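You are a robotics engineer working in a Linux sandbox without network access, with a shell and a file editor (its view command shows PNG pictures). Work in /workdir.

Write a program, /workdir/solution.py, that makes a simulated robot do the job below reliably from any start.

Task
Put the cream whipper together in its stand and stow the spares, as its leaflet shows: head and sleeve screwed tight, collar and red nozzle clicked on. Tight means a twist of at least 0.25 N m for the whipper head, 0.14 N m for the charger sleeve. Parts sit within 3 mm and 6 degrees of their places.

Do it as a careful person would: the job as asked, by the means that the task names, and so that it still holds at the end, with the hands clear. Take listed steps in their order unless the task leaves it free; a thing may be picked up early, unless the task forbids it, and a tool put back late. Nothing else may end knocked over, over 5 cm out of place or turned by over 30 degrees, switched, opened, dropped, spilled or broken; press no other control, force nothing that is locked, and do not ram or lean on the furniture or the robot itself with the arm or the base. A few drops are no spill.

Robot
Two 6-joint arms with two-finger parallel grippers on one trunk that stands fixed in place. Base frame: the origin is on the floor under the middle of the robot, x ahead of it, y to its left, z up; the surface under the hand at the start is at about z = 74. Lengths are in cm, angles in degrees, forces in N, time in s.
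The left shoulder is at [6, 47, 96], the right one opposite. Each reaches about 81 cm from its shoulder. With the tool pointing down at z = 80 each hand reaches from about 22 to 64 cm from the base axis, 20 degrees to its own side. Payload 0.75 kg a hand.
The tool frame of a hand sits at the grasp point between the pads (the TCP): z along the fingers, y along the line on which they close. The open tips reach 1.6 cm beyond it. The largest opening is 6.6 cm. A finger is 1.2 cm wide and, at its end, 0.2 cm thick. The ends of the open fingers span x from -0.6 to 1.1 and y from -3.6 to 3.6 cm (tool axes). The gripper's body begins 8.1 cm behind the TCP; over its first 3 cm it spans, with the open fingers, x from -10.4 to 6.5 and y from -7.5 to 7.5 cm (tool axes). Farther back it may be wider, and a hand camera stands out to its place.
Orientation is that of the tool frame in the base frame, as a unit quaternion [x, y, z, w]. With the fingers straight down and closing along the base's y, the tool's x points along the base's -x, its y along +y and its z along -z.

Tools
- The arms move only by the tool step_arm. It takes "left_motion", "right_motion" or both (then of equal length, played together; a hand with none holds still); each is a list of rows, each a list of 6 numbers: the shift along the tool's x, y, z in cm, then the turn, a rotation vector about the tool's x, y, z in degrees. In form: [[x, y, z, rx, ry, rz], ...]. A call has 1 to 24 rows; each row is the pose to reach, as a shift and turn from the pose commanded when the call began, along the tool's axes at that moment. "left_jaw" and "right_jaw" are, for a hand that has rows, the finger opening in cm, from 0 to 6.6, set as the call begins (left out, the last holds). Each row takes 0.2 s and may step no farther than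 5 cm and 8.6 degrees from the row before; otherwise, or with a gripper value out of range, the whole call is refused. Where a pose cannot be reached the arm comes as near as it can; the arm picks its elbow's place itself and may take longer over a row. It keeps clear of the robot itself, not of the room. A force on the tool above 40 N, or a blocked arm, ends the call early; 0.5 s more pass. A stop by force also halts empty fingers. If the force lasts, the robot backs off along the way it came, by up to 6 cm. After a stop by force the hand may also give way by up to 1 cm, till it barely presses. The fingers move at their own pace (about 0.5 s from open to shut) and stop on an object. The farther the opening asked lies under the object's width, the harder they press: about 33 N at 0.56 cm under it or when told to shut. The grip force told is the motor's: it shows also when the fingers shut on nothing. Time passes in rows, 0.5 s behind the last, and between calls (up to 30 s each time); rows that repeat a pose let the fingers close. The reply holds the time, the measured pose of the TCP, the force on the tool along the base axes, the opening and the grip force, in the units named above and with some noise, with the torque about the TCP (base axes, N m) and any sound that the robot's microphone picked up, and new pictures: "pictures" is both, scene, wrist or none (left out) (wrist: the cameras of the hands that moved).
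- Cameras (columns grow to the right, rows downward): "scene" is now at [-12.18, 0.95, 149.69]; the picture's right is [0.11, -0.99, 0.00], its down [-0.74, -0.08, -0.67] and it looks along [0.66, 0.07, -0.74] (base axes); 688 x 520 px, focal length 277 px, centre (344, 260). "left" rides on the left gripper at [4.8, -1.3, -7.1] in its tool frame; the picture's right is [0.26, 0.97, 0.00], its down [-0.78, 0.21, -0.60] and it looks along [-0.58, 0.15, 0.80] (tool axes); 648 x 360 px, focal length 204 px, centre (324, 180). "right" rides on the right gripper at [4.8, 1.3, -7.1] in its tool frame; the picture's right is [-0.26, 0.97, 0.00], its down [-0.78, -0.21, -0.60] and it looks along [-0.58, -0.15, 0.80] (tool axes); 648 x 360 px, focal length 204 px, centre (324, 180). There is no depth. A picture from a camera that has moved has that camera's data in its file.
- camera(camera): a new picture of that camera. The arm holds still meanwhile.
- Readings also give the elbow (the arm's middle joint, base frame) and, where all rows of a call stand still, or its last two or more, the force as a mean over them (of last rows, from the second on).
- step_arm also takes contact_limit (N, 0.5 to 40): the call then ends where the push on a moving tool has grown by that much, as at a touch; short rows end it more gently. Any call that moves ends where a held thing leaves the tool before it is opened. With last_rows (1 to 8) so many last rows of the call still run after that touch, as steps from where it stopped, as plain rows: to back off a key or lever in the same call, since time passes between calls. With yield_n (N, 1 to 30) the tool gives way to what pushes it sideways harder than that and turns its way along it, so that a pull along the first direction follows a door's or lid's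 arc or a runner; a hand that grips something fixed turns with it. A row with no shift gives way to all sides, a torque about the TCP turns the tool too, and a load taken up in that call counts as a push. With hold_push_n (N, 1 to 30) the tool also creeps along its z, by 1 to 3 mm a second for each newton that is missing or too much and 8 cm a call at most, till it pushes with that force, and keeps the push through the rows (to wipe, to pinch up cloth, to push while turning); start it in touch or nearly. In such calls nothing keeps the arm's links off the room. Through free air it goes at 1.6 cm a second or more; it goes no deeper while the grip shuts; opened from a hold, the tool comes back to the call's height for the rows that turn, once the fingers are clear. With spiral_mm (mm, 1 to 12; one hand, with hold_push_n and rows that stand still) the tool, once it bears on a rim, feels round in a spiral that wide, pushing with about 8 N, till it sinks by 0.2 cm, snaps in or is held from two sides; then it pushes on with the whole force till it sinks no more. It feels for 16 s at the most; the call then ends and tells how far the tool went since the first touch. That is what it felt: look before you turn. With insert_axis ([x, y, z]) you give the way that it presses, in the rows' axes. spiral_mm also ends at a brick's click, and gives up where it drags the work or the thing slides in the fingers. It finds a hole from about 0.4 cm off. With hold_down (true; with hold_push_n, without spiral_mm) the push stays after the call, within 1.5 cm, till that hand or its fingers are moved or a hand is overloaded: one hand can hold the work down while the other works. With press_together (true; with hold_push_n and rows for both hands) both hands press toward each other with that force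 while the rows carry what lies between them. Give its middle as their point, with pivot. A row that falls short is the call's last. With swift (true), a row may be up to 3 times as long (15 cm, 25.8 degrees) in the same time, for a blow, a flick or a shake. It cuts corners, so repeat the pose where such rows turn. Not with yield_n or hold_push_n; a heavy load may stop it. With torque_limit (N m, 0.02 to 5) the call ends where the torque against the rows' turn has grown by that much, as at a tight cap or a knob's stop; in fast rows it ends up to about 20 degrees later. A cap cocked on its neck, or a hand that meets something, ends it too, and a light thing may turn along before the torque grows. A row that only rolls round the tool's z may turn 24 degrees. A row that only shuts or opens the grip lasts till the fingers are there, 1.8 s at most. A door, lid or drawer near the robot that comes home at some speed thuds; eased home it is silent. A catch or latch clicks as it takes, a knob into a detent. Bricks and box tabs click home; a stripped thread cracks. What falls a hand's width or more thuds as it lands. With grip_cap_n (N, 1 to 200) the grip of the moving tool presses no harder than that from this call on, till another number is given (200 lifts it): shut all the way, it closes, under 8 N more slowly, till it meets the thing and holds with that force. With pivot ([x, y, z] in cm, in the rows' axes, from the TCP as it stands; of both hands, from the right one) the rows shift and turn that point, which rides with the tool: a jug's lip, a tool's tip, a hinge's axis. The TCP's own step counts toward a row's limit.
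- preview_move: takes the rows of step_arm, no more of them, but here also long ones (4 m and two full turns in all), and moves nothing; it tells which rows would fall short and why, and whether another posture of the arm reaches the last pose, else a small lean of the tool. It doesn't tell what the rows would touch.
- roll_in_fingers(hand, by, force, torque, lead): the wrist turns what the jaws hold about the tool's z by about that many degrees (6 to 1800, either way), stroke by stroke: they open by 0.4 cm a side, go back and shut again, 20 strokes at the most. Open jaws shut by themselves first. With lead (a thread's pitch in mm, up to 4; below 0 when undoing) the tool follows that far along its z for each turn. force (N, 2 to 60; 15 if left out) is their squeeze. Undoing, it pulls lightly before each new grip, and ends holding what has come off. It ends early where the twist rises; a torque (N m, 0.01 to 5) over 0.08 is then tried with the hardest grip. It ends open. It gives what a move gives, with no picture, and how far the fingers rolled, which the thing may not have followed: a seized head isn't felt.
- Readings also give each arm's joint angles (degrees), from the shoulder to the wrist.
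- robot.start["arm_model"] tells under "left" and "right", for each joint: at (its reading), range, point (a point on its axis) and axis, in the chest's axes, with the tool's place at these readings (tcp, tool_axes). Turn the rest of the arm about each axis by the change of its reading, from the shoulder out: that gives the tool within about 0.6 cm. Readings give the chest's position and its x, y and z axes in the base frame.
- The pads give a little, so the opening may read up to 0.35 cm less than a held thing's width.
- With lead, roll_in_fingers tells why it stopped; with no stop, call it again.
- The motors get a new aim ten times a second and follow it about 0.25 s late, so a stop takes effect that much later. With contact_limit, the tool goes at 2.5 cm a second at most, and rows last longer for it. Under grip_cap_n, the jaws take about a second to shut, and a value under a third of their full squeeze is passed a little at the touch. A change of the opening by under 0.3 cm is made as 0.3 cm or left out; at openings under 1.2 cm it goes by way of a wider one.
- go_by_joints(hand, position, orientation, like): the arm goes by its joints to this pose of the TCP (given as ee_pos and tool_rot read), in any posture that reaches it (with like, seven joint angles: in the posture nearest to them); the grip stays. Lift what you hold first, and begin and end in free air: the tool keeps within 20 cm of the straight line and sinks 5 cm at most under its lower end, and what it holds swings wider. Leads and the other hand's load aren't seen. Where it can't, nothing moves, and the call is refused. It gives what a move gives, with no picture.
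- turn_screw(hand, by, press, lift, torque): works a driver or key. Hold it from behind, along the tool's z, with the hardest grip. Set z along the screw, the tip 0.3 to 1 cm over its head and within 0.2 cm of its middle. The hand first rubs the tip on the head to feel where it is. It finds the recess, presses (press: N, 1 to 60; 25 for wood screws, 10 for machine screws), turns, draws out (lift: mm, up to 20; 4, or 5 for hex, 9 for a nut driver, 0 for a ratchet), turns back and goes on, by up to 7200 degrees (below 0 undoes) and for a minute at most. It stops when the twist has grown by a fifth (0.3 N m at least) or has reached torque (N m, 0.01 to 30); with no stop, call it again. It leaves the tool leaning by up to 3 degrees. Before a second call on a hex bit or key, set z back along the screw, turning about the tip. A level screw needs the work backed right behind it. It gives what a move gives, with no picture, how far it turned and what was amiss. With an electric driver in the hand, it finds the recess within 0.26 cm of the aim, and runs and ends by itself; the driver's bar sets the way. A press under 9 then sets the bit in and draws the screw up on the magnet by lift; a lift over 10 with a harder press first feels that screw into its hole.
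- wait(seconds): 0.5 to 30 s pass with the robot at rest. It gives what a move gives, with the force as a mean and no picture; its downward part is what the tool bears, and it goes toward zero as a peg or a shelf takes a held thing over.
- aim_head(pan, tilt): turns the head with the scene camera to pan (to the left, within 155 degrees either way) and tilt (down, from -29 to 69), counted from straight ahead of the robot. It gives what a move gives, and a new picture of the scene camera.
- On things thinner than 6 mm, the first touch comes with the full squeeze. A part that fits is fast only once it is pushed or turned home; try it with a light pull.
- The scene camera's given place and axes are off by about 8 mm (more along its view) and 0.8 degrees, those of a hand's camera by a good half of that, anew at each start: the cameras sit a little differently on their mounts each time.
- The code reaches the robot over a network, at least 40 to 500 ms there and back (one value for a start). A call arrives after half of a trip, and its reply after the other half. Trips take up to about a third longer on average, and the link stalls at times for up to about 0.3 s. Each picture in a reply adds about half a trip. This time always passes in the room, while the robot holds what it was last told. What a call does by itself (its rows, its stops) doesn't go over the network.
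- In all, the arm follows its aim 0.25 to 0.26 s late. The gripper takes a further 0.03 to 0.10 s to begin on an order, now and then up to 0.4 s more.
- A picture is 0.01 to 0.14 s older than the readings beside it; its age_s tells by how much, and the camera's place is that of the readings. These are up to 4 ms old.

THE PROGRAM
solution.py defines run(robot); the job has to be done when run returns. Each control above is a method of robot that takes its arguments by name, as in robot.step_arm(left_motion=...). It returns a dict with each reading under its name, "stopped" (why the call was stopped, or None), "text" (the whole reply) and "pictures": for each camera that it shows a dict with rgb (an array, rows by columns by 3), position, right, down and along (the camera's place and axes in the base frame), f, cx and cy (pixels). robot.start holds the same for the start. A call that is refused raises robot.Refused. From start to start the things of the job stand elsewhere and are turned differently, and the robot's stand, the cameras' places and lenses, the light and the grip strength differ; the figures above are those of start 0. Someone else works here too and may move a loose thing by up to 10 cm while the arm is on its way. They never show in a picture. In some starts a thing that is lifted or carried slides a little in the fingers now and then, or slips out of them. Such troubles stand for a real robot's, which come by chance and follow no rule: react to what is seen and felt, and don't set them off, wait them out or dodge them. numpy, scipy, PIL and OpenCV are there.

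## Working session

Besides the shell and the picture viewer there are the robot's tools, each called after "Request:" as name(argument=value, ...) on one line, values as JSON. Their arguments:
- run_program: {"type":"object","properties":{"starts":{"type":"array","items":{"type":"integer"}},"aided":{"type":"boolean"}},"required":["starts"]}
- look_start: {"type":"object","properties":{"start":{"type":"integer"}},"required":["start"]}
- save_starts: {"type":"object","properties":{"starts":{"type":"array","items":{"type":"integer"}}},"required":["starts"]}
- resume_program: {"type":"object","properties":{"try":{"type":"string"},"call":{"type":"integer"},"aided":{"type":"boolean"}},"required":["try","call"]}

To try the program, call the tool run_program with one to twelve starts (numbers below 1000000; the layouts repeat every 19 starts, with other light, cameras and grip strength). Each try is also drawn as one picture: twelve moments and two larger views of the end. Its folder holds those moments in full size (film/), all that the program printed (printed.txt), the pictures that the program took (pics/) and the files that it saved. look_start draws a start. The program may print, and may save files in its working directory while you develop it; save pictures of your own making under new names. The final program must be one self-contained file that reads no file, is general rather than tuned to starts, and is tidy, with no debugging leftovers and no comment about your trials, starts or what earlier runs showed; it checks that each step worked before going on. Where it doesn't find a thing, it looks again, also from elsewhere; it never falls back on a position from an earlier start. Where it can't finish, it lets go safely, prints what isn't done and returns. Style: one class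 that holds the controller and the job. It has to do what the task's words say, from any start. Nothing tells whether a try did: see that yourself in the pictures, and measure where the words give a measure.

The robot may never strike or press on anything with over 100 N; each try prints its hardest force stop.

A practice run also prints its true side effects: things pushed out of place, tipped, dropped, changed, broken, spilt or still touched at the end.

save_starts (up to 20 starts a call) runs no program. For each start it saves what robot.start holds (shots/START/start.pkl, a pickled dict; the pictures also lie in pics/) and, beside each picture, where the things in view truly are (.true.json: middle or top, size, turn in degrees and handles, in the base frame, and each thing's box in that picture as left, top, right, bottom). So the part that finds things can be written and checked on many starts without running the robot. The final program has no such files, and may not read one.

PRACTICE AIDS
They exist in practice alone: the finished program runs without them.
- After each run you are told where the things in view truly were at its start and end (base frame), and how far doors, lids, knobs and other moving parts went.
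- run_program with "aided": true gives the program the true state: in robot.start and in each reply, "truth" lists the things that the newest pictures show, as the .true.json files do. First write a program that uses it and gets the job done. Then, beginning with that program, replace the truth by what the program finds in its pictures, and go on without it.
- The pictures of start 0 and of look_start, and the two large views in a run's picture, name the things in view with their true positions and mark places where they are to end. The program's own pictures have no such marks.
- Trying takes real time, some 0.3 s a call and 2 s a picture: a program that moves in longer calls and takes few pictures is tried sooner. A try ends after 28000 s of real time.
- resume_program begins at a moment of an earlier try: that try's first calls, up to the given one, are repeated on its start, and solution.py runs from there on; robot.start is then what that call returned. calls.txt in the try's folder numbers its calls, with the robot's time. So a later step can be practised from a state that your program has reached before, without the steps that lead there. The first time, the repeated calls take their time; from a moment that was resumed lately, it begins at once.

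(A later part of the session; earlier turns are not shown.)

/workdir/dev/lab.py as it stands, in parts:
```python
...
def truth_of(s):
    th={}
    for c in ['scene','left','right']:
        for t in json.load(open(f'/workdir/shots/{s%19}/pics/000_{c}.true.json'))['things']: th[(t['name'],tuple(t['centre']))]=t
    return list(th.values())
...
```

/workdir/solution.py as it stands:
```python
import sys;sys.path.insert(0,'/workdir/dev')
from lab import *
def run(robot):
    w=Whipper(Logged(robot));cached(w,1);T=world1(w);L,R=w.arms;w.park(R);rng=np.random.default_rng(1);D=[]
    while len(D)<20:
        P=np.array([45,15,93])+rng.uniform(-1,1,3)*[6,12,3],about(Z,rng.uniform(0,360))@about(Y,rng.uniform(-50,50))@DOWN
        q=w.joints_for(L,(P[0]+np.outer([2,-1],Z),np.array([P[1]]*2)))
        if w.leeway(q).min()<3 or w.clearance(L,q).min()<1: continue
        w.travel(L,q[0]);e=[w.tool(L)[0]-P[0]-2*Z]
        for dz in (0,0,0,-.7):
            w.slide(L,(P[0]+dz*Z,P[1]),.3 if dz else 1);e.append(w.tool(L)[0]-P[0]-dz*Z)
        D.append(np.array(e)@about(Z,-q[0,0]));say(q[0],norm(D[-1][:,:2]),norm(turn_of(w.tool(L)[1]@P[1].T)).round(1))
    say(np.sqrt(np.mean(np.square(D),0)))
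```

```bash
cd /workdir && cat dev/src/30_calib.py dev/src/40_vision.py dev/src/50_hands.py
```

```text
    # ------------------------------------------------------------ pictures and calibration
    def camera_pose(self, view, errors=None):
        """Where a picture was truly taken, given the errors of its arm's joints and its camera's mount."""
        arm = view.arm
        if arm is None:
            errors = self.head_mount if errors is None else errors
            return compose(view.told, (errors[..., :3], turn(errors[..., 3:])))
        errors = arm.errors if errors is None else errors
        return compose(self.tool(arm, view.q, errors), self.mount_pose(arm, errors[..., 6:12]))

    @staticmethod
    def mount_pose(arm, errors):
        place, rotation = MOUNTS[arm.name]
        return place + errors[..., :3], turn(errors[..., 3:]) @ turn(rotation)

    def look(self, arm=None):
        """A new picture from a hand's camera, or from the head's."""
        name = arm.name if arm else "scene"
        picture = self.call("camera", camera=name)["pictures"][name]
        axes = Rotation.from_matrix(np.column_stack([picture[key] for key in ("right", "down", "along")]))
        view = Record(arm=arm, rgb=np.ascontiguousarray(picture["rgb"]), f=picture["f"],
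                      centre=np.array([picture["cx"], picture["cy"]]) - 0.5,
                      told=(np.array(picture["position"]), axes.as_matrix()), q=arm.q if arm else None,
                      robot=[(each, each.q, each.opening) for each in self.arms])
        view.pose = self.camera_pose(view)
        return view

    def finger_outline(self, arm, view, mount):
        """Pixels along the open fingers' outline, and the normals toward its bright side."""
        eye = Record(pose=self.mount_pose(arm, mount), f=view.f, centre=view.centre)
        pixels, normals = [], []
        for side, (start, end, bright, count) in product((-1, 1), FINGER_EDGES):
            pixels.append(project(eye, (np.linspace(start, end, count) + Y * WIDE / 2) * [1, side, 1]))
            along = unit(pixels[-1][-1] - pixels[-1][0])
            normals.append(np.tile(side * bright * along[::-1] * [-1, 1], (count, 1)))
        return np.vstack(pixels), np.vstack(normals)

    def calibrate_mount(self, arm, views):
        """Finds how a camera sits on its hand from the outline of the fingers, which all its pictures share."""
        stack = np.sort([view.rgb.max(2) for view in views], axis=0)
        image = cv2.GaussianBlur(stack[len(views) // 3:].mean(0).astype(np.float32), (0, 0), 0.8)
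        for reach in (30, 20, 10, 5, 3, 3):
            pixels, normals = self.finger_outline(arm, views[0], arm.mount)
            steps = np.arange(-reach - 1, reach + 1.1, 0.5)
            values = sample(image, pixels[:, None] + normals[:, None] * steps[:, None])
            rise = values[:, 4:] - values[:, :-4]
            miss = steps[2] + 0.5 * peak(rise, (rise / (values[:, :-4] + (20 if reach > 5 else 1e4))).argmax(1))
            good = (rise.max(1) > 15) & (np.abs(pixels - views[0].centre) < views[0].centre - 3).all(1)
            slope = np.stack([((self.finger_outline(arm, views[0], arm.mount + 0.01 * step)[0] - pixels)
                               * normals).sum(1) / 0.01 for step in np.eye(6)], 1)
            change, prior = np.zeros(6), np.repeat([1.0, 0.5], 3) * reach / 3
            for scale in (1, 0.5, 0.25, 0.15):
                weight = good / (1 + ((miss - slope @ change) / (scale * reach)) ** 2)
                change = np.linalg.solve((slope.T * weight) @ slope + np.diag(prior),
                                         slope.T @ (weight * miss) - prior * arm.mount)
            arm.mount = arm.mount + change
        if np.median(np.abs(miss)) > 0.8:
            raise RuntimeError(f"the {arm.name} camera doesn't show its fingers as expected")

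    def open_pixels(self, view):
        """Where in a picture the robot itself doesn't stand in the way."""
        mask = np.ones(view.rgb.shape[:2], np.uint8)
        for arm, q, opening in view.robot:
            place, rotation = self.tool(arm, q)
            for side, piece in product((-1, 1), FINGER_PIECES):
                corners = [(0.35 + way * half, side * (opening / 2 + out), z)
                           for z, out, half in piece for way in (-1, 1)]
                corners = (place + np.array(corners) @ rotation.T - view.pose[0]) @ view.pose[1]
                if corners[:, 2].max() > 0.5:
                    pixels = corners[:, :2] / np.maximum(corners[:, 2:], 0.2) * view.f + view.centre
                    cv2.fillConvexPoly(mask, cv2.convexHull(np.round(pixels).astype(np.int32)), 0)
            if arm is not view.arm:
                centres, radii = self.arm_balls(arm, q, np.array(BODY_BALLS))
                for centre, radius in zip(centres[0], radii):
                    if (centre - view.pose[0]) @ view.pose[1][:, 2] > radius + 1:
                        rim = about(unit(centre - view.pose[0]), np.arange(0, 360, 30)) @ unit(
                            np.cross(centre - view.pose[0], view.pose[1][:, 1]))
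                        cv2.fillConvexPoly(mask, project(view, centre + radius * rim).astype(np.int32), 0)
        return cv2.erode(mask, np.ones((5, 5), np.uint8))

    def landmarks(self, views):
        """Spots that show in several pictures: their rough places, and rows (view, spot, u, v, size)."""
        finder = cv2.SIFT_create(900, contrastThreshold=0.018, enable_precise_upscale=True)
        spots = []
        for view in views:
            mask = cv2.erode(self.open_pixels(view), np.ones((7, 7), np.uint8))
            keys, looks = finder.detectAndCompute(cv2.cvtColor(view.rgb, cv2.COLOR_RGB2GRAY), mask)
            spots.append(Record(marks=np.array([(*key.pt, key.size) for key in keys]),
                                looks=np.sqrt(looks / looks.sum(1, keepdims=True))) if len(keys) > 12 else None)
        links = []
        for i, j in product(range(len(views)), repeat=2):
            if i <= j or not spots[i] or not spots[j]:
                continue
            unlike = np.sqrt(np.maximum(2 - 2 * spots[i].looks @ spots[j].looks.T, 0))
            best, two = unlike.argmin(1), np.partition(unlike, 1, axis=1)
            kept = np.flatnonzero((two[:, 0] < 0.82 * two[:, 1]) & (unlike.argmin(0)[best] == np.arange(len(best))))
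            a, b = spots[i].marks[kept, :2], spots[j].marks[best[kept], :2]
            plane = unit(np.cross(views[j].pose[0] - views[i].pose[0], rays(views[i], a)))
            near = np.abs((plane * rays(views[j], b)).sum(1)) < 0.2
            if near.sum() < 12:
                continue
            agree = cv2.findEssentialMat((a[near] - views[i].centre) / views[i].f,
                                         (b[near] - views[j].centre) / views[j].f,
                                         np.eye(3), cv2.RANSAC, 0.99, 0.006, 200)[1]
            if agree is not None and agree.sum() >= 11:
                links += [(two[k, 0], (i, k), (j, best[k])) for k in kept[near][agree[:, 0] > 0]]
        track_of = {}
        for _, a, b in sorted(links):
            first, second = track_of.setdefault(a, dict([a])), track_of.setdefault(b, dict([b]))
            if not set(first) & set(second):
                first.update(second)
                track_of.update({member: first for member in second.items()})
        places, rows = [], []
        for track in {id(track): track for track in track_of.values()}.values():
            eyes = np.array([views[i].pose[0] for i in track])
            sights = np.array([rays(views[i], spots[i].marks[k, :2]) for i, k in track.items()])
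            across = np.eye(3) - sights[:, :, None] * sights[:, None]
            if len(track) < 3 or np.linalg.eigvalsh(across.mean(0))[0] < 0.01:
                continue
            place = np.linalg.solve(across.sum(0), np.einsum("nij,nj->i", across, eyes))
            if angle_between(place - eyes, sights).max() < 12:
                rows += [(i, len(places), *spots[i].marks[k]) for i, k in track.items()]
                places.append(place)
        return np.array(places), np.array(rows)

    def calibrate(self, views):
        for arm in self.arms:
            self.calibrate_mount(arm, [view for view in views if view.arm is arm])
            arm.errors[6:12] = arm.mount
        for view in views:
            view.pose = self.camera_pose(view)
        places, rows = self.landmarks(views)
        if len(places) < 60:
            raise RuntimeError("too few landmarks to calibrate the arms")
        return self.adjust(views, places, np.full(places.shape, 30.0), rows)

    def adjust(self, views, first_places, doubts, rows):
        """Finds the joints' offsets by making all pictures agree on the landmarks.  Returns the sure ones."""
        places = first_places.copy()
        seen_in, spot = rows[:, 0].astype(int), rows[:, 1].astype(int)
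        # Unknowns: the errors of each arm, the head's mount, and a little play in each picture.
        expected = np.concatenate([np.pad(arm.mount, 6) for arm in self.arms] + [np.zeros(6 + 6 * len(views))])
        spread = np.concatenate([ERROR_SPREAD] * 2 + [np.ones(6)] + [np.repeat([0.015, 0.04], 3)] * len(views))
        errors = expected.copy()
        for sweep in range(16):
            miss, by_place = np.zeros((len(rows), 2)), np.zeros((len(rows), 2, 3))
            normal, pull = np.diag(spread ** -2.0), (expected - errors) / spread ** 2
            coupling = np.zeros((len(places), len(errors), 3))
            stray = np.zeros(len(rows))
            for i, view in enumerate(views):
                own = np.arange(36, 42) if view.arm is None else np.arange(18) + 18 * (view.arm.side > 0)
                own, here = np.r_[own, 42 + 6 * i + np.arange(6)], seen_in == i
                trials = errors[own] + np.vstack([np.zeros(len(own)), 1e-3 * np.eye(len(own))])
                eye, axes = compose(self.camera_pose(view, trials[:, :-6]), (trials[:, -6:-3], turn(trials[:, -3:])))
                pixels = project(Record(pose=(eye[:, None], axes), f=view.f, centre=view.centre), places[spot[here]])
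                view.pose = eye[0], axes[0]
                blur = 0.25 + 0.04 * rows[here, 4]
                stray[here] = norm(rows[here, 2:4] - pixels[0]) / blur
                weight = 1 / blur / np.hypot(1, stray[here] / max(1.5, 40 * 0.6 ** sweep))
                miss[here] = (rows[here, 2:4] - pixels[0]) * weight[:, None]
                moved = project(view, places[spot[here]] + 1e-3 * np.eye(3)[:, None])
                by_place[here] = np.moveaxis(moved - pixels[0], 0, 2) * 1e3 * weight[:, None, None]
                by_error = np.moveaxis(pixels[1:] - pixels[0], 0, 2) * 1e3 * weight[:, None, None]
                normal[np.ix_(own, own)] += np.einsum("nki,nkj->ij", by_error, by_error)
                pull[own] += np.einsum("nki,nk->i", by_error, miss[here])
                coupling[np.ix_(spot[here], own)] += np.swapaxes(by_error, 1, 2) @ by_place[here]
            firmness, place_pull = np.eye(3) / doubts[:, None] ** 2, (first_places - places) / doubts ** 2
            np.add.at(firmness, spot, np.swapaxes(by_place, 1, 2) @ by_place)
            np.add.at(place_pull, spot, np.einsum("nki,nk->ni", by_place, miss))
            give = np.linalg.inv(firmness)
            passed = coupling @ give
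            change = np.linalg.solve(normal - np.tensordot(passed, coupling, ([0, 2], [0, 2])),
                                     pull - np.einsum("nij,nj->i", passed, place_pull))
            places += np.clip(np.einsum("nij,nj->ni", give, place_pull - change @ coupling), -10, 10)
            errors += change
        if np.median(stray) > 2:
            raise RuntimeError("the pictures don't agree on where the arms are")
        self.arms[0].errors, self.arms[1].errors, self.head_mount = np.split(errors[:42], [18, 36])
        return places[(np.bincount(spot, stray < 2.5) >= 3) & (np.trace(give, axis1=1, axis2=2) < 0.2)]

    def survey(self):
        """Pictures of the whole table from both hands and the head."""
        views = []
        for arm in self.arms:
            self.park(self.partner(arm))
            for posture in SURVEY[arm.name]:
                self.travel(arm, posture)
                self.call("wait", seconds=0.5)
                views.append(self.look(arm))
        self.park(arm)
        return views + [self.look()]

    # ------------------------------------------------------------ fitting shapes to pictures
    @staticmethod
    def hidden_by(thing, points, eye):
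        """Which points a thing's turned pieces hide from an eye."""
        start = (points - thing.pose[0]) @ thing.pose[1]
        way = unit(eye - points) @ thing.pose[1]
        hidden = np.zeros(len(points), bool)
        for piece in thing.shape.pieces:
            offset = piece.at + Z * (piece.z[0] + piece.z[-1]) / 2 - start
            nearest = np.clip((offset * way).sum(1), 0, norm(eye - points))
            depth = piece.bound ** 2 - norm(offset - nearest[:, None] * way) ** 2
            near = (depth > 0) & ~hidden
            if near.any():
                half = np.sqrt(depth[near])
                steps = np.geomspace(np.maximum(nearest[near] - half, 0.1), nearest[near] + half + 0.1, 16)
                passed = start[near] - piece.at + steps[..., None] * way[near]
                hidden[near] = (norm(passed[..., :2]) < np.interp(passed[..., 2], piece.z, piece.r) - 0.02).any(0)
        return hidden

    def contour(self, thing, eye):
        """Points and tangents along the edges of a thing that show from an eye."""
        shape, (place, rotation) = thing.shape, thing.pose
        local = (eye - place) @ rotation
        facing = np.einsum("nkj,nj->nk", shape.rims[:, 2:], local - shape.rims[:, 0]) > 0
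        sharp = (shape.rims[:, 2] * shape.rims[:, 3]).sum(1) < 0.5
        edges = [shape.rims[np.where(sharp, facing.any(1), facing[:, 0] != facing[:, 1]), :2]]
        sight = local - shape.flanks[:, :3]
        radius, outward, upward = shape.flanks[:, 3:].T[..., None]
        cosine = (radius - upward / outward * sight[:, 2:]) / np.maximum(norm(sight[:, :2]), 1e-6)[:, None]
        toward = unit(sight * [1, 1, 0])
        for side in (-1, 1):
            out = cosine * toward + side * np.sqrt(np.maximum(1 - cosine ** 2, 0)) * toward[:, [1, 0, 2]] * [-1, 1, 0]
            edges.append(np.stack([shape.flanks[:, :3] + radius * out, outward * Z - upward * out],
                                  1)[np.abs(cosine[:, 0]) < 0.95])
        edges = np.concatenate(edges) @ rotation.T
        edges = edges[~self.hidden_by(thing, place + edges[:, 0], eye)]
        return place + edges[:, 0], edges[:, 1]

    def prepare(self, view):
        """Adds to a picture its slopes of tone, the run of its edges, and where the robot isn't in the way."""
        tone = cv2.GaussianBlur(view.rgb.astype(np.float32), (0, 0), 0.7)
        level = cv2.blur(tone.mean(2), (15, 15))[..., None] + 30
        view.slopes = [cv2.Scharr(tone, -1, *way, scale=1 / 32) / level for way in ((1, 0), (0, 1))]
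        uu, vv, uv = (cv2.GaussianBlur(np.einsum("ijk,ijk->ij", view.slopes[a], view.slopes[b]) / 3, (0, 0), 0.6)
                      for a, b in ((0, 0), (1, 1), (0, 1)))
        view.open = self.open_pixels(view)
        view.grain = np.dstack([uu - vv, 2 * uv]) * (view.open / (uu + vv + FAINT ** 2))[..., None]
        return view

    def shows(self, view, points, but=()):
        """Which points nothing hides in a picture."""
        pixels = project(view, points)
        shown = (np.abs(pixels - view.centre) < view.centre - 2).all(1) & (sample(view.open, pixels) > 0)
        for thing in self.things:
            if shown.any() and not any(thing is exempt for exempt in but):
                shown[shown] = ~self.hidden_by(thing, points[shown], view.pose[0])
        return shown

    def edges_in(self, view, thing):
        """A thing's edges in a picture: points, pixels and normals."""
        points, tangents = self.contour(thing, view.pose[0])
        shown = self.shows(view, points, [thing])
        pixels = project(view, points[shown])
        along = project(view, points[shown] + 0.01 * tangents[shown]) - pixels
        return points[shown], pixels, unit(along[:, ::-1] * [-1, 1])

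    @staticmethod
    def crossings(view, pixels, normals, reach):
        """Where along each normal a picture has edges that run the right way, and how clear each is."""
        steps = np.arange(-reach, reach + 0.1, 0.75)
        du, dv = (sample(slope, pixels[:, None] + normals[:, None] * steps[:, None]) for slope in view.slopes)
        nu, nv = normals.T[..., None, None]
        across, along = np.mean((du * nu + dv * nv) ** 2, 2), np.mean((du * nv - dv * nu) ** 2, 2)
        height = np.sqrt(across)
        before, at, after = height[:, :-2], height[:, 1:-1], height[:, 2:]
        places = steps[1:-1] + 0.375 * (before - after) / np.minimum(before - 2 * at + after, -1e-9)
        clear = across / (cv2.dilate(across, np.ones((1, 9), np.uint8)) + 6 * along + FAINT ** 2)
        is_peak = (at > before) & (at >= after)
        return np.where(is_peak, places, 0), np.where(is_peak, clear[:, 1:-1], 0)

    def fit(self, thing, views, spread, reach=3.0, play=0.5):
        """Moves a thing until its edges lie on those in the pictures.  Returns the share that does.

        spread tells how far it may be off: shifts along, and turns about, the base axes."""
        spread = np.concatenate([np.maximum(spread, 1e-4), np.full(2 * len(views), play)])
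        moved, matched = np.zeros(len(spread)), np.zeros(1)
        for blurs in ((reach, reach, 0.7 * reach), (0.7 * reach, 0.5 * reach, 1.0, 1.0), (0.8, 0.7, 0.7, 0.7)):
            middle, slopes, places, weights = self.middle(thing), [], [], []
            for i, view in enumerate(views):
                points, pixels, normals = self.edges_in(view, thing)
                if len(points) < 4:
                    continue
                by_shift = ((project(view, points + 1e-3 * np.eye(3)[:, None]) - pixels) * normals).sum(2).T * 1e3
                slope = np.zeros((len(points), len(spread)))
                slope[:, :6] = np.hstack([by_shift, np.radians(np.cross(points - middle, by_shift))])
                slope[:, 6 + 2 * i:8 + 2 * i] = normals
                found = self.crossings(view, pixels + moved[6 + 2 * i:8 + 2 * i], normals, 2 * blurs[0] + 3)
                for kept, new in zip((slopes, places, weights), (slope, *found)):
                    kept.append(new)
            if not slopes:
                return 0.0
            slope, places, weights = np.vstack(slopes), np.vstack(places), np.vstack(weights)
            change = np.zeros(len(spread))
            for blur in blurs:
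                odds = weights * np.exp(-0.5 * ((places - (slope @ change)[:, None]) / blur) ** 2)
                matched = odds.max(1)
                odds /= (odds.sum(1, keepdims=True) + 0.25) * (2 * blur) ** 2
                firmness = (slope.T * odds.sum(1)) @ slope + np.diag(spread ** -2.0)
                change = np.linalg.solve(firmness, slope.T @ (odds * places).sum(1) - moved / spread ** 2)
            moved += change
            thing.pose = compose((middle + change[:3], turn(change[3:6])), (thing.pose[0] - middle, thing.pose[1]))
        thing.doubt = np.sqrt(np.diag(np.linalg.inv(firmness))[:6])
        thing.play = moved[6:].reshape(-1, 2)
        return matched.mean()

    # ------------------------------------------------------------ choosing grips
    @staticmethod
    def grip_at(tilt, height, depth):
        """A part's pose in the tool frame, pinched at a height of its own, so far along the fingers."""
        rotation = about(Y, tilt) @ DOWN
        return np.array([PAD_X, 0, depth]) - height * rotation[:, 2], rotation

    @staticmethod
    def holding(pose, grip, spin=0.0, rise=0.0):
        """The tool's pose that holds a part at a pose, spun about the part's axis and raised."""
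        return compose((pose[0] + np.multiply.outer(rise, Z), pose[1] @ about(Z, spin)), inverse(grip))

    def stances(self, arm, pose, grip, spins, opening, rises, ignore, load=None):
        """For each spin, how awkward it is to have a part at a pose and above it: infinite where it can't be."""
        q = self.joints_for(arm, self.holding(pose, grip, spins[:, None], np.array(rises, float)))
        leeway = np.where(np.ptp(q, axis=1).max(1) < 50, self.leeway(q).min(1), -1)
        cost, fits = np.full(len(spins), np.inf), leeway > 0
        if fits.any():
            gap = self.clearance(arm, q[fits].reshape(-1, 6), opening, ignore, load, TABLE - 0.25)
            gap = gap.reshape(-1, len(rises)).min(1)
            cost[fits] = np.where(gap > 0.3, 1 / np.maximum(gap, 0.3) + 8 / (4 + leeway[fits]), np.inf)
        return cost
```

```bash
cd /workdir && cat dev/lab.py dev/dbg.py dev/ed.py dev/build.sh dev/sn.py py; cat runs/014_start1/solution.py
```

```text
"""dev harness: cached calibration + things from truth"""
from dbg import *
from whip import *
import json
def box(kind,c,size,yaw=0,round_=False):
    sx,sy,sz=size
    sol=(0,0,0,sz,0,0,sx/2) if round_ else (0,0,0,sz,sx/2,sy/2,0)
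    return Record(kind=kind,pose=(np.array([c[0],c[1],c[2]-sz/2]),about(Z,yaw)),shape=Record(pieces=[],height=sz,span=sx/2,bound=norm(np.array(size))/2,solids=[sol]))
def slab(x0,x1,y0,y1,top): return box('unknown',[(x0+x1)/2,(y0+y1)/2,(TABLE+top)/2],[x1-x0,y1-y0,top-TABLE])
def number(): return int(os.getcwd().split('start')[-1].split('_')[0])
def truth_of(s):
    th={}
    for c in ['scene','left','right']:
        for t in json.load(open(f'/workdir/shots/{s%19}/pics/000_{c}.true.json'))['things']: th[(t['name'],tuple(t['centre']))]=t
    return list(th.values())
def cached(w,s=None):
    arms,hm=pickle.load(open('/workdir/dev/cal/arms_%d.pkl'%(number() if s is None else s),'rb'))
    for a,b in zip(w.arms,arms): a.mount=b.mount;a.errors=b.errors if hasattr(b,"errors") else np.r_[b.offset,b.mount,np.zeros(6)]
    w.head_mount=hm
def rough(w,s):
    w.things=w.things[:1]
    for t in truth_of(s):
        size=t['size']
        if t['tilt']>45: w.things.append(box(t['name'],t['centre'],[size[2]+1,size[2]+1,size[0]],0,True))
        else: w.things.append(box(t['name'],t['centre'],size,t['yaw'],abs(size[0]-size[1])<.1))
def viewpoint(w,arm,target,dist,el,az=None,margin=1.3,n=3000,ignore=()):
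    R=Rotation.random(n*6,random_state=1).as_matrix();R=R[R[:,2,2]<0.1]
    m=w.mount_pose(arm,arm.mount);d=m[1]@unit(np.array([0,-.25,1]))
    sight=R@d;e=np.degrees(np.arcsin(-sight[:,2]));cost=np.abs(e-el)
    if az is not None: cost=np.hypot(cost,0.5*np.cos(np.radians(el))*((heading(-sight)-az+180)%360-180))
    q=w.joints_for(arm,(target-R@(m[0]+dist*d),R))
    cost=cost+0.03*np.abs(q-arm.q).max(1)+1e3*(w.leeway(q)<2)
    o=np.argsort(cost)[:600];o=o[cost[o]<1e3]
    for c in np.array_split(o,12):
        if not len(c): continue
        ok=w.clearance(arm,q[c])>margin
        pts=target-sight[c][:,None]*np.linspace(1,dist,12)[:,None]
        for t in w.things:
            if not any(t is i for i in ignore): ok&=w.distance_to(t,pts).min(1)>0.7
        if ok.any(): return q[c[ok][0]],cost[c[ok][0]]
    return None,1e3
def upright(v,target,half,size=300,up=Z):
    """a virtual view centred on target, with up upward"""
    a=unit(target-v.pose[0]);r=unit(np.cross(a,up)) if abs(a@up)<.97 else unit(np.cross(a,X));R=np.column_stack([r,np.cross(a,r),a])
    n=Record(pose=(v.pose[0],R),f=size/2/half*norm(target-v.pose[0]),centre=np.array([size/2-.5]*2))
    g=np.stack(np.meshgrid(np.arange(size),np.arange(size)),-1)
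    n.rgb=cv2.remap(v.rgb,project(v,v.pose[0]+rays(n,g)).astype(np.float32),None,cv2.INTER_CUBIC);n.im=n.rgb[...,::-1].copy()
    return n
def dots(n,P,col=(0,255,0),r=1):
    for p in project(n,np.reshape(P,(-1,3))):
        if np.abs(p).max()<5000: cv2.circle(n.im,(int(round(p[0]*8)),int(round(p[1]*8))),int(r*8),col,-1,cv2.LINE_AA,3)
def label(im,s,y=12): cv2.putText(im,str(s),(2,y),0,.4,(0,255,255),1,cv2.LINE_AA);return im
SH=dict(stand=STAND,flask=FLASK,seal=SEAL,head=HEAD,pin=PIN,collar=COLLAR,nozzle=NOZZLE,charger=CHARGER,sleeve=SLEEVE,block=BLOCK)
def world1(w):
    """start 1 from the truth"""
    w.things=w.things[:1];D={}
    for t in truth_of(1):
        k=t['name'].split()[-1]
        if k not in SH: continue
        yaw=t['yaw']+dict(block=90,sleeve=180,collar=-19.7).get(k,0);R=about(Z,yaw)@about(Y,t['tilt']);p=np.array(t['centre'])-R[:,2]*t['size'][2]/2
        if not t['tilt']: p[2]=74
        if k=='head': p[:2]=32.98,22.63
        if k=='nozzle': k=t['name'].split()[0]
        if k=='charger': k+=str(sum('charger' in d for d in D))
        D[k]=Record(kind=k,shape=SH[t['name'].split()[-1]],pose=(p,R));w.things.append(D[k])
    w.things+=[slab(20,90,-90,-33,90.5),Record(kind='leaflet',shape=shape_of(extra=[(1,0,0,30.5,1,21,0)]),pose=(np.array([58.6,3.8,74]),about(Z,-2)@about(Y,30)))]
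    return Record(**D)
def tell(w,arm,tag=''):
    r=w.reply;n=arm.name
    extra=[l for l in r['text'].split('\n') if not l.startswith(('t:','left_','right_','chest','head pan')) and 'joints allow' not in l]
    say(w.robot.n,tag,'t%.0f'%r['t'],w.tool(arm)[0],'F',r[n+'_force'],'T',r[n+'_ft_torque'],'jaw',r[n+'_opening'],r[n+'_grasp_force'],r['stopped'] or '',*extra)
def truth(w,*names,cam='scene'):
    r=w.robot.camera(camera=cam)
    for t in r['truth']['things'] if isinstance(r['truth'],dict) else r['truth']:
        if any(n in t['name'] for n in names): say('   TRUE',t['name'],t['centre'],'yaw',t['yaw'],'tilt',t['tilt'],{a:b for a,b in t.items() if a not in ('name','centre','size','yaw','tilt','box')})
def snap(w,arm,tag=''):
    v=w.look(arm);v.tag=tag;v.things=[(t.kind,t.pose) for t in w.things];v.held=[(a.held.kind,compose(w.tool(a),a.grip)) for a in w.arms if a.held]
    pickle.dump(v,open('snaps.pkl','ab'));return v
def snaps(run):
    L=[];f=open(f'/workdir/runs/{run}/snaps.pkl','rb')
    try:
        while 1: L.append(pickle.load(f))
    except EOFError: return L
SP=np.arange(0,360,10.)
def plan(w,arm,t,goal,h,depth,jaw,tilts,ignore=(),rise=3):
    best=None
    for tilt in tilts:
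        g=w.grip_at(tilt,h,depth);a=w.stances(arm,t.pose,g,SP,jaw,(0,1.5,rise),[t]);b=w.stances(arm,goal,g,SP,jaw,(0,1.5,rise),[t,*ignore])
        c=a.min()+b.min()+abs(tilt)/60
        if best is None or c<best[0]: best=c,tilt,g,SP[a.argmin()],SP[b.argmin()]
    say('plan',t.kind,best[:2],best[3:]);assert best[0]<99
    return best[2:]
def pick(w,arm,t,g,spin,jaw,rise=3,force=200):
    w.set_jaw(arm,jaw);w.travel(arm,w.joints_for(arm,w.holding(t.pose,g,spin,rise)));w.settle(arm,w.holding(t.pose,g,spin,rise),.1,2)
    P=w.holding(t.pose,g,spin);w.slide(arm,P);say('  err',w.tool(arm)[0]-P[0]);w.settle(arm,P);say('  err',w.tool(arm)[0]-P[0],turn_of(w.tool(arm)[1]@P[1].T))
    w.set_jaw(arm,0,force,6);tell(w,arm,'shut');arm.held,arm.grip=t,g
    w.slide(arm,w.holding(t.pose,g,spin,rise));tell(w,arm,'lifted')
def at(w,arm,goal):
    p=compose(w.tool(arm),arm.grip);say('     at',p[0]-goal[0],'yaw %.1f'%heading(p[1][:,0]),'lean',np.degrees(p[1][:2,2]))
def put(w,arm,goal,spin,rise,f=3,jaw=None,name=None):
    g=arm.grip;t=arm.held;arm.point=g[0]
    w.travel(arm,w.joints_for(arm,w.holding(goal,g,spin,rise+1)));w.settle(arm,w.holding(goal,g,spin,rise));at(w,arm,goal);snap(w,arm,t.kind);truth(w,name or t.kind,cam=arm.name)
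    say('   expect',compose(compose(w.tool(arm),g),(t.shape.height/2*Z,DOWN))[0])
    w.slide(arm,w.holding(goal,g,spin),.3,[0,0,-f,0,0,0]);tell(w,arm,'in');at(w,arm,goal);t.pose=compose(w.tool(arm),g)
    if jaw: release(w,arm,jaw);truth(w,name or t.kind,cam=arm.name)
def release(w,arm,jaw,rise=3):
    w.follow(arm,np.tile(arm.q,(2,1)),np.zeros(6));w.set_jaw(arm,jaw,rows=4);arm.held=None;P=w.tool(arm);w.slide(arm,(P[0]+rise*Z,P[1]))
"""dev helpers: logging robot wrapper"""
import os
os.environ['OMP_NUM_THREADS']='1'
import pickle,time,numpy as np
np.set_printoptions(precision=2,suppress=True,linewidth=200,floatmode='fixed',sign=' ')
class Logged:
    def __init__(s,robot): s._r=robot;s.start=robot.start;s.Refused=robot.Refused;s.f=open('log.pkl','wb');s.n=0;pickle.dump(('start',{},robot.start),s.f)
    def __getattr__(s,name):
        def f(**k):
            r=getattr(s._r,name)(**k);s.n+=1;pickle.dump((name,k,r),s.f);s.f.flush();return r
        return f
def load(run):
    L=[];f=open(f'/workdir/runs/{run}/log.pkl','rb')
    try:
        while 1: L.append(pickle.load(f))
    except (EOFError,pickle.UnpicklingError): return L
def key(start): return '%.2f_%.2f'%(start['left_ee_pos'][0],start['right_ee_pos'][1])
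def say(*a): print(*a,file=open('dbg.txt','a'))
import glob,subprocess
def sub(old,new,count=1):
    hits=[f for f in glob.glob('/workdir/dev/src/*.py') if old in open(f).read()]
    assert len(hits)==1,(len(hits),old)
    s=open(hits[0]).read();assert count==0 or s.count(old)==count,(s.count(old),old)
    open(hits[0],'w').write(s.replace(old,new));subprocess.run('/workdir/dev/build.sh')
def method(name,new):
    import re
    pat=re.compile(r'(    @staticmethod\n)?    def '+name+r'\(.*?(?=\n    (?:def |@|# ---)|\n\ndef |\Z)',re.S)
    hits=[f for f in glob.glob('/workdir/dev/src/*.py') if re.search(r'^    def '+name+r'\(',open(f).read(),re.M)]
    assert len(hits)==1,(hits,name)
    s=open(hits[0]).read();m=[m for m in pat.finditer(s) if s[m.start()-1]=='\n'][0]
    open(hits[0],'w').write(s[:m.start()]+new.strip('\n')+'\n'+s[m.end():] if new else s[:m.start()-1]+s[m.end():]);subprocess.run('/workdir/dev/build.sh')
#!/bin/sh
cd /workdir/dev; cat src/*.py > whip.py
from prof import *
import sys
V=snaps(sys.argv[1]);sel=eval(sys.argv[2]) if len(sys.argv)>2 else range(len(V))
grid([label(np.clip(255*(V[i].rgb[::-1,::-1,::-1][:,124:524]/255.)**.75,0,255).astype(np.uint8).copy(),'%d %s'%(i,V[i].tag)) for i in sel],3)
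#!/bin/sh
OMP_NUM_THREADS=1 OPENBLAS_NUM_THREADS=1 PYTHONPATH=$PYTHONPATH:/workdir/dev exec python3 "$@"
import sys;sys.path.insert(0,'/workdir/dev')
from lab import *
def run(robot):
    w=Whipper(Logged(robot));cached(w);T=world1(w);L,R=w.arms;I=np.eye(3)
    w.park(R)
    goal=compose(T.stand.pose,(CUP.at+1.4*Z,I))
    g,a,b=plan(w,L,T.flask,goal,10.8,1,6.6,range(-40,41,10),rise=3.5)
    pick(w,L,T.flask,g,a,6.6);put(w,L,goal,b,2.5,4,6.6)
    top=(np.r_[T.flask.pose[0][:2],86.9],I);goal=(top[0]-.8*Z,I)
    g,a,b=plan(w,L,T.seal,goal,.9,1.1,6.6,range(-40,41,10),[T.flask])
    pick(w,L,T.seal,g,a,6.2,force=5);put(w,L,goal,b,1.3,3,6.4)
    goal=(top[0]-1*Z,I)
    best=None
    for tilt in (-30,-20,20,30):
        g=w.grip_at(tilt,1.3,.9);A=w.stances(L,T.head.pose,g,SP,6.6,(0,3),[T.head])+np.where(np.abs(np.sin(np.radians(SP)))<.6,99,0);B=w.stances(L,goal,g,SP,6.6,(0,3),[T.head,T.flask,T.seal])
        say(tilt,A.min(),SP[B<99])
        if best is None or A.min()+B.min()<best[0]: best=A.min()+B.min(),g,SP[A.argmin()],SP[B.argmin()],tilt
    _,g,a,b,tilt=best;say(tilt,a,b)
    pick(w,L,T.head,g,a,6.6)
    best=None
    for tilt in (-80,-70,-60,60,70,80):
      for h in (5,6.5):
        gh=w.grip_at(tilt,h,.6);A=w.stances(R,T.flask.pose,gh,SP,6.6,(0,),[T.flask,T.seal]);say(tilt,h,A.min(),SP[A<99])
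        if best is None or A.min()-abs(tilt)/30<best[0]: best=A.min()-abs(tilt)/30,gh,SP[A.argmin()]
    P=w.holding((T.flask.pose[0],I),best[1],best[2]+heading(T.flask.pose[1][:,0]));P0=P[0]-5*unit(P[1][:,2]*[1,1,0]),P[1]
    w.travel(R,w.joints_for(R,P0));w.settle(R,P0,.1);w.slide(R,P);w.settle(R,P);w.set_jaw(R,0,rows=5);tell(w,R,'holds');snap(w,R);truth(w,'flask')
    put(w,L,goal,b,1.8,4);truth(w,'head','seal','flask',cam='left');snap(w,L);snap(w,R)
    pickle.dump((w.arms,w.things,T,b),open('/workdir/dev/state_a.pkl','wb'));say('calls',w.robot.n)
```

Request:
look_start(start=1)

```text
t: 0.0
left_ee_pos: [37.46, 18.4, 99.11]
left_tool_rot: [0.001, 1.0, 0.007, -0.009]
left_force: [-0.3, -0.7, 0.1]
left_ft_torque: [0.01, -0.03, -0.01]
left_opening: 6.6
left_grasp_force: 0.1
left_joint angles: [42.2, 14.6, 0.0, 83.9, 0.1, 82.8, 42.1]
left_elbow: [15.82, 37.99, 123.51]
right_ee_pos: [39.19, -14.21, 95.17]
right_tool_rot: [-0.004, 1.0, -0.008, -0.008]
right_force: [-0.4, -0.1, -0.7]
right_ft_torque: [0.02, 0.01, 0.0]
right_opening: 6.6
right_grasp_force: 0.0
right_joint angles: [44.7, 24.1, 0.0, 77.1, 0.0, 80.1, 44.3]
right_elbow: [18.61, -34.59, 121.0]
chest position: [-0.0, -0.01, 96.01]
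chest axes: [[1.0, 0.0004, 0.0], [-0.0004, 1.0, 0.0], [0.0, 0.0, 1.0]]
head pan, tilt: [-0.2, 54.6]
pictures: runs/020_start1/pics/000_scene.png, runs/020_start1/pics/000_right.png, runs/020_start1/pics/000_left.png
```

```bash
cd /workdir && cat dev/prof.py dev/plot.py dev/truecal.py; ls runs; ./py - <<'E'
from lab import *
for t in truth_of(1): print(t['name'],t['centre'],t['size'],t['yaw'],t['tilt'],{a:b for a,b in t.items() if a not in ('name','centre','size','yaw','tilt','box')})
E
```

```text
from lab import *
from plot import *
P=dict(
flask=(lambda a:shape_of(lathe((0,a[0]),(a[1]*.35,a[0]*.3+a[2]*.7),(a[1],a[2]),(a[3],a[2]),(a[4],a[5]),(a[6],a[7]),(a[8],a[7]),bore=a[9],mouths='top')),[2.5,.6,3,8.5,9.1,2.85,9.6,2.5,11.5,2.2]),
seal=(lambda a:shape_of(lathe((0,a[0]),(a[1],a[5]),(a[1],a[2]),(a[3],a[2]),bore=a[4],mouths='top foot')),[2.1,.8,2.5,1.1,1.65,2.1]),
nozzle=(lambda a:shape_of(lathe((0,a[0]),(a[1],a[0]),(a[2],a[3]),(a[4],a[3]),bore=a[5],mouths='foot')),[.85,1.1,2.2,.52,2.6,.6]),
collar=(lambda a:shape_of(lathe((0,a[0]),(a[1],a[0]),(a[1],a[2]),(a[3]-.15,a[2]),(a[3],a[2]-.12),bore=a[4],mouths='foot')),[1.05,2.1,.45,2.8,.8]),
pin=(lambda a:shape_of(lathe((0,a[0]),(a[1],a[0]),(a[1],a[2]),(a[3],a[2]))),[.3,.9,.6,1.7]),
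charger=(lambda a:shape_of(lathe((0,a[0]),(a[1],a[0]),(a[2],a[3]),(a[4],a[3]),(a[5],a[6]),(a[7],.15))),[.42,.8,1.5,.9,5.8,6.3,.55,6.5]),
sleeve=(lambda a:shape_of(lathe((0,a[0]),(a[1],a[0]),(a[2],a[3]),bore=a[4],mouths='foot')),[1.55,5.7,6,1.3,1.3]),
head=(lambda a:shape_of(lathe((0,a[0]),(a[1],a[0])),lathe((a[1],a[2]),(a[3],a[2]),bore=a[4],mouths='top',at=(a[5],0)),lathe((a[1],a[6]),(a[7],a[6]),bore=a[8],mouths='top',at=(a[9],0))),[3,2.4,1.2,5.2,.98,-1.55,.7,3.2,.38,1.7]),
)
def kind(name): return [k for k in P if name.split()[-1]==k][0]
def from_truth(t,shape):
    R=about(Z,t['yaw'])@about(Y,t['tilt']);return Record(kind=t['name'],shape=shape,pose=(np.array(t['centre'])-R[:,2]*t['size'][2]/2,R))
def offline(s=1):
    w=Whipper(Record(start=pickle.load(open(f'/workdir/shots/{s%19}/start.pkl','rb'))));cached(w,s);return w
def grain_search(w,t,V,r=1.2,step=.08):
    g=np.arange(-r,r+.01,step);D=np.array([(x,y,0) for x in g for y in g]);S=0
    for v in V:
        p,px,n=w.edges_in(v,t)
        S=S+(sample(v.grain,project(v,p+D[:,None]))*np.stack([n[:,0]**2-n[:,1]**2,2*n[:,0]*n[:,1]],1)).sum((1,2))/max(len(p),1)/len(V)
    t.pose=(t.pose[0]+D[S.argmax()],t.pose[1]);return S.max()
def show(w,t,v,size=240,half=None,c=None):
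    n=upright(v,w.middle(t) if c is None else c,half or t.shape.bound*1.15,size);dots(n,w.edges_in(v,t)[0],r=.7);return n.im
P['stand']=(lambda a:shape_of(lathe((a[0],a[1]),(a[2],a[1]),bore=a[3],mouths='top',at=(a[4],0)),*[lathe((a[0],a[5]),(a[6],a[5]),bore=a[7],mouths='top',at=(a[8]+k*a[9],a[10])) for k in(-1,0,1)],*[lathe((a[0],a[11]),(a[12],a[11]),at=(x,a[15])) for x in a[13:15]],plate=(11.2,5.2,a[0])),[1.4,3.45,3.4,3.15,-6.5,1.25,4.6,1.05,5.1,4,2.55,.4,2.25,2.55,7.6,-2.6])
P['block']=(lambda a:shape_of(*[lathe((a[0],a[1]),(a[2],a[1]),bore=a[3],mouths='top',at=(0,a[4]+k*a[5])) for k in(-1.5,-.5,.5,1.5)],lathe((a[0],a[6]),(a[7],a[6]),bore=a[8],mouths='top',at=(0,a[9])),plate=(2.5,11,a[0])),[1,1.4,4,1.05,-1.5,4,.8,2,.4,8.5])
import numpy as np,cv2
C=[(0,0,220),(0,150,0),(220,0,0),(0,140,220),(200,0,200),(150,150,0),(0,0,0),(120,120,120)]
def panel(series,title='',W=620,H=300,dots=False,eq=False):
    S=[(np.arange(len(s)),np.array(s,float)) if not isinstance(s,tuple) else (np.array(s[0],float),np.array(s[1],float)) for s in series]
    x0,x1=min(np.nanmin(s[0]) for s in S),max(np.nanmax(s[0]) for s in S);y0,y1=min(np.nanmin(s[1]) for s in S),max(np.nanmax(s[1]) for s in S)
    x1+=1e-9;y1+=1e-9
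    if eq:
        k=max((x1-x0)/(W-70),(y1-y0)/(H-50));x1=x0+k*(W-70);y1=y0+k*(H-50)
    im=np.full((H,W,3),255,np.uint8)
    f=lambda x,y:(int(55+(x-x0)/(x1-x0)*(W-70)),int(H-25-(y-y0)/(y1-y0)*(H-50)))
    def ticks(a,b):
        st=10**np.floor(np.log10((b-a)/3));st*=1 if (b-a)/st<9 else 2 if (b-a)/st<18 else 5
        return np.arange(np.ceil(a/st),np.floor(b/st)+1)*st
    for t in ticks(x0,x1): cv2.line(im,f(t,y0),f(t,y1),(225,)*3);cv2.putText(im,'%g'%t,(f(t,y0)[0]-10,H-8),0,.4,(0,0,0))
    for t in ticks(y0,y1): cv2.line(im,f(x0,t),f(x1,t),(225,)*3);cv2.putText(im,'%g'%round(t,6),(2,f(x0,t)[1]+4),0,.4,(0,0,0))
    for i,s in enumerate(S):
        P=[f(*p) for p in zip(*s) if np.isfinite(p).all()]
        if not dots: cv2.polylines(im,[np.array(P)],False,C[i%8],1,cv2.LINE_AA)
        for p in P: cv2.circle(im,p,2 if len(P)<400 else 1,C[i%8],-1)
    cv2.putText(im,title,(60,15),0,.5,(0,0,0));return im
def grid(T,cols,out='/tmp/a.png'):
    H=max(t.shape[0] for t in T);W=max(t.shape[1] for t in T)
    T=[cv2.copyMakeBorder(t,0,H-t.shape[0],0,W-t.shape[1],0) for t in T]
    while len(T)%cols: T.append(T[0]*0)
    cv2.imwrite(out,np.vstack([np.hstack(T[i:i+cols]) for i in range(0,len(T),cols)]))
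from prof import *
def add_things(w,views,places,rows,fits,spread):
    doubts=np.full(places.shape,30.);places=list(places);doubts=list(doubts);rows=list(rows)
    for th,vs,true in fits:
        c=w.middle(th);keep=th.pose
        for v in vs:
            th.pose=keep;m=w.fit(th,[v],np.zeros(6),2,3)
            if m>.25: rows.append((views.index(v) if False else [i for i,u in enumerate(views) if u is v][0],len(places),*(project(v,c)+th.play[0]),-2))
        places.append(true);doubts.append(spread)
    return np.array(places),np.array(doubts),np.array(rows)
if __name__=='__main__':
    pickle.dump(pickle.load(open('dev/cal_1.pkl','rb'))[:2],open('dev/cal/arms_1.pkl','wb'))
    w=offline();C=pickle.load(open('dev/close_1.pkl','rb'));S=pickle.load(open('dev/cal_1.pkl','rb'))[2];fits=[]
    for v in C+S:
        if v.arm: v.arm=w.arms[v.arm.side>0]
        v.robot=[(w.arms[a.side>0],q,o) for a,q,o in v.robot]
    for t,th in pickle.load(open('/tmp/fit1.pkl','rb')):
        if t['tilt'] or 'head' in t['name']: continue
        fits.append((th,[w.prepare(v) for v in C if v.kind==t['name']],np.r_[t['centre'][:2],74+th.shape.height/2]))
    views=S+[v for f in fits for v in f[1]]
    pl,rows=w.landmarks(S);print(len(pl))
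    A=[add_things(w,views,pl,rows,fits,s) for s in ([30,30,30],[30,30,.03],[.03,.03,.03])]
    for a in w.arms: a.mount=np.zeros(6);a.errors=np.zeros(18)
    w.calibrate(S)
    for a in w.arms: print(a.errors)
    for args in A:
        w.adjust(views,*args)
        for a in w.arms: print(a.errors)
        for th,vs,true in fits:
            grain_search(w,th,vs,.8);m=w.fit(th,vs,[1,1,1,0,0,0]);print('  ',th.kind,w.middle(th)-true,th.play.std(0))
    pickle.dump((w.arms,w.head_mount),open('dev/cal/arms_1.pkl','wb'))
    for v in C: v.pose=w.camera_pose(v);[v.__dict__.pop(k,0) for k in('slopes','grain','open')]
    pickle.dump(C,open('dev/close_1b.pkl','wb'))
002_start1
003_start1
004_start1
005_start1
006_start1
006_start10
006_start2
007_start1
007_start10
007_start2
008_start1
009_start1
010_start1
011_start1
012_start1
013_start1
014_start1
015_start1
016_start1
017_start1
018_start1
019_start1
020_start1
whipper stand [50.0, 1.5, 76.3] [22.4, 10.4, 4.6] -88.0 0 {'foot_top_z': [74.0, 78.6]}
whipper flask [36.7, 13.1, 79.7] [6.0, 6.0, 11.5] -156.0 0 {'foot_top_z': [74.0, 85.5]}
neck seal [57.1, 32.2, 74.5] [5.0, 5.0, 1.1] 169.0 0 {'foot_top_z': [74.0, 75.1]}
valve pin [37.5, -7.9, 74.8] [1.2, 1.2, 1.7] -145.0 0 {'foot_top_z': [74.0, 75.7]}
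white nozzle [42.1, 23.7, 75.1] [1.7, 1.7, 2.2] -76.0 0 {'foot_top_z': [74.0, 76.2]}
blue nozzle [35.0, 3.9, 75.1] [1.7, 1.7, 2.2] 137.0 0 {'foot_top_z': [74.0, 76.2]}
cream charger [36.3, -12.8, 77.2] [1.8, 1.8, 6.5] -53.0 0 {'foot_top_z': [74.0, 80.5]}
cream charger [52.0, -15.6, 77.2] [1.8, 1.8, 6.5] 58.0 0 {'foot_top_z': [74.0, 80.5]}
cream charger [41.7, -29.3, 77.2] [1.8, 1.8, 6.5] 159.0 0 {'foot_top_z': [74.0, 80.5]}
cream charger [30.3, -9.4, 77.2] [1.8, 1.8, 6.5] 18.0 0 {'foot_top_z': [74.0, 80.5]}
whipper head [32.9, 23.5, 76.6] [6.0, 7.8, 5.2] 10.0 0 {'foot_top_z': [74.0, 79.2]}
valve collar [41.1, 28.4, 75.0] [2.1, 2.1, 2.8] 26.0 90 {'foot_top_z': [74.0, 76.1]}
red nozzle [51.3, 19.8, 74.8] [1.7, 1.7, 2.2] 93.0 105 {'foot_top_z': [73.7, 75.9]}
charger sleeve [37.9, -2.3, 75.5] [3.1, 3.1, 6.0] 39.0 90 {'foot_top_z': [74.0, 77.1]}
charger block [44.0, -22.0, 76.0] [5.0, 22.0, 4.0] -90.0 0 {'foot_top_z': [74.0, 78.0]}
cacao liqueur bottle [44.0, -36.0, 82.0] [4.8, 4.8, 16.0] -90.0 0 {'foot_top_z': [74.0, 90.0]}
```

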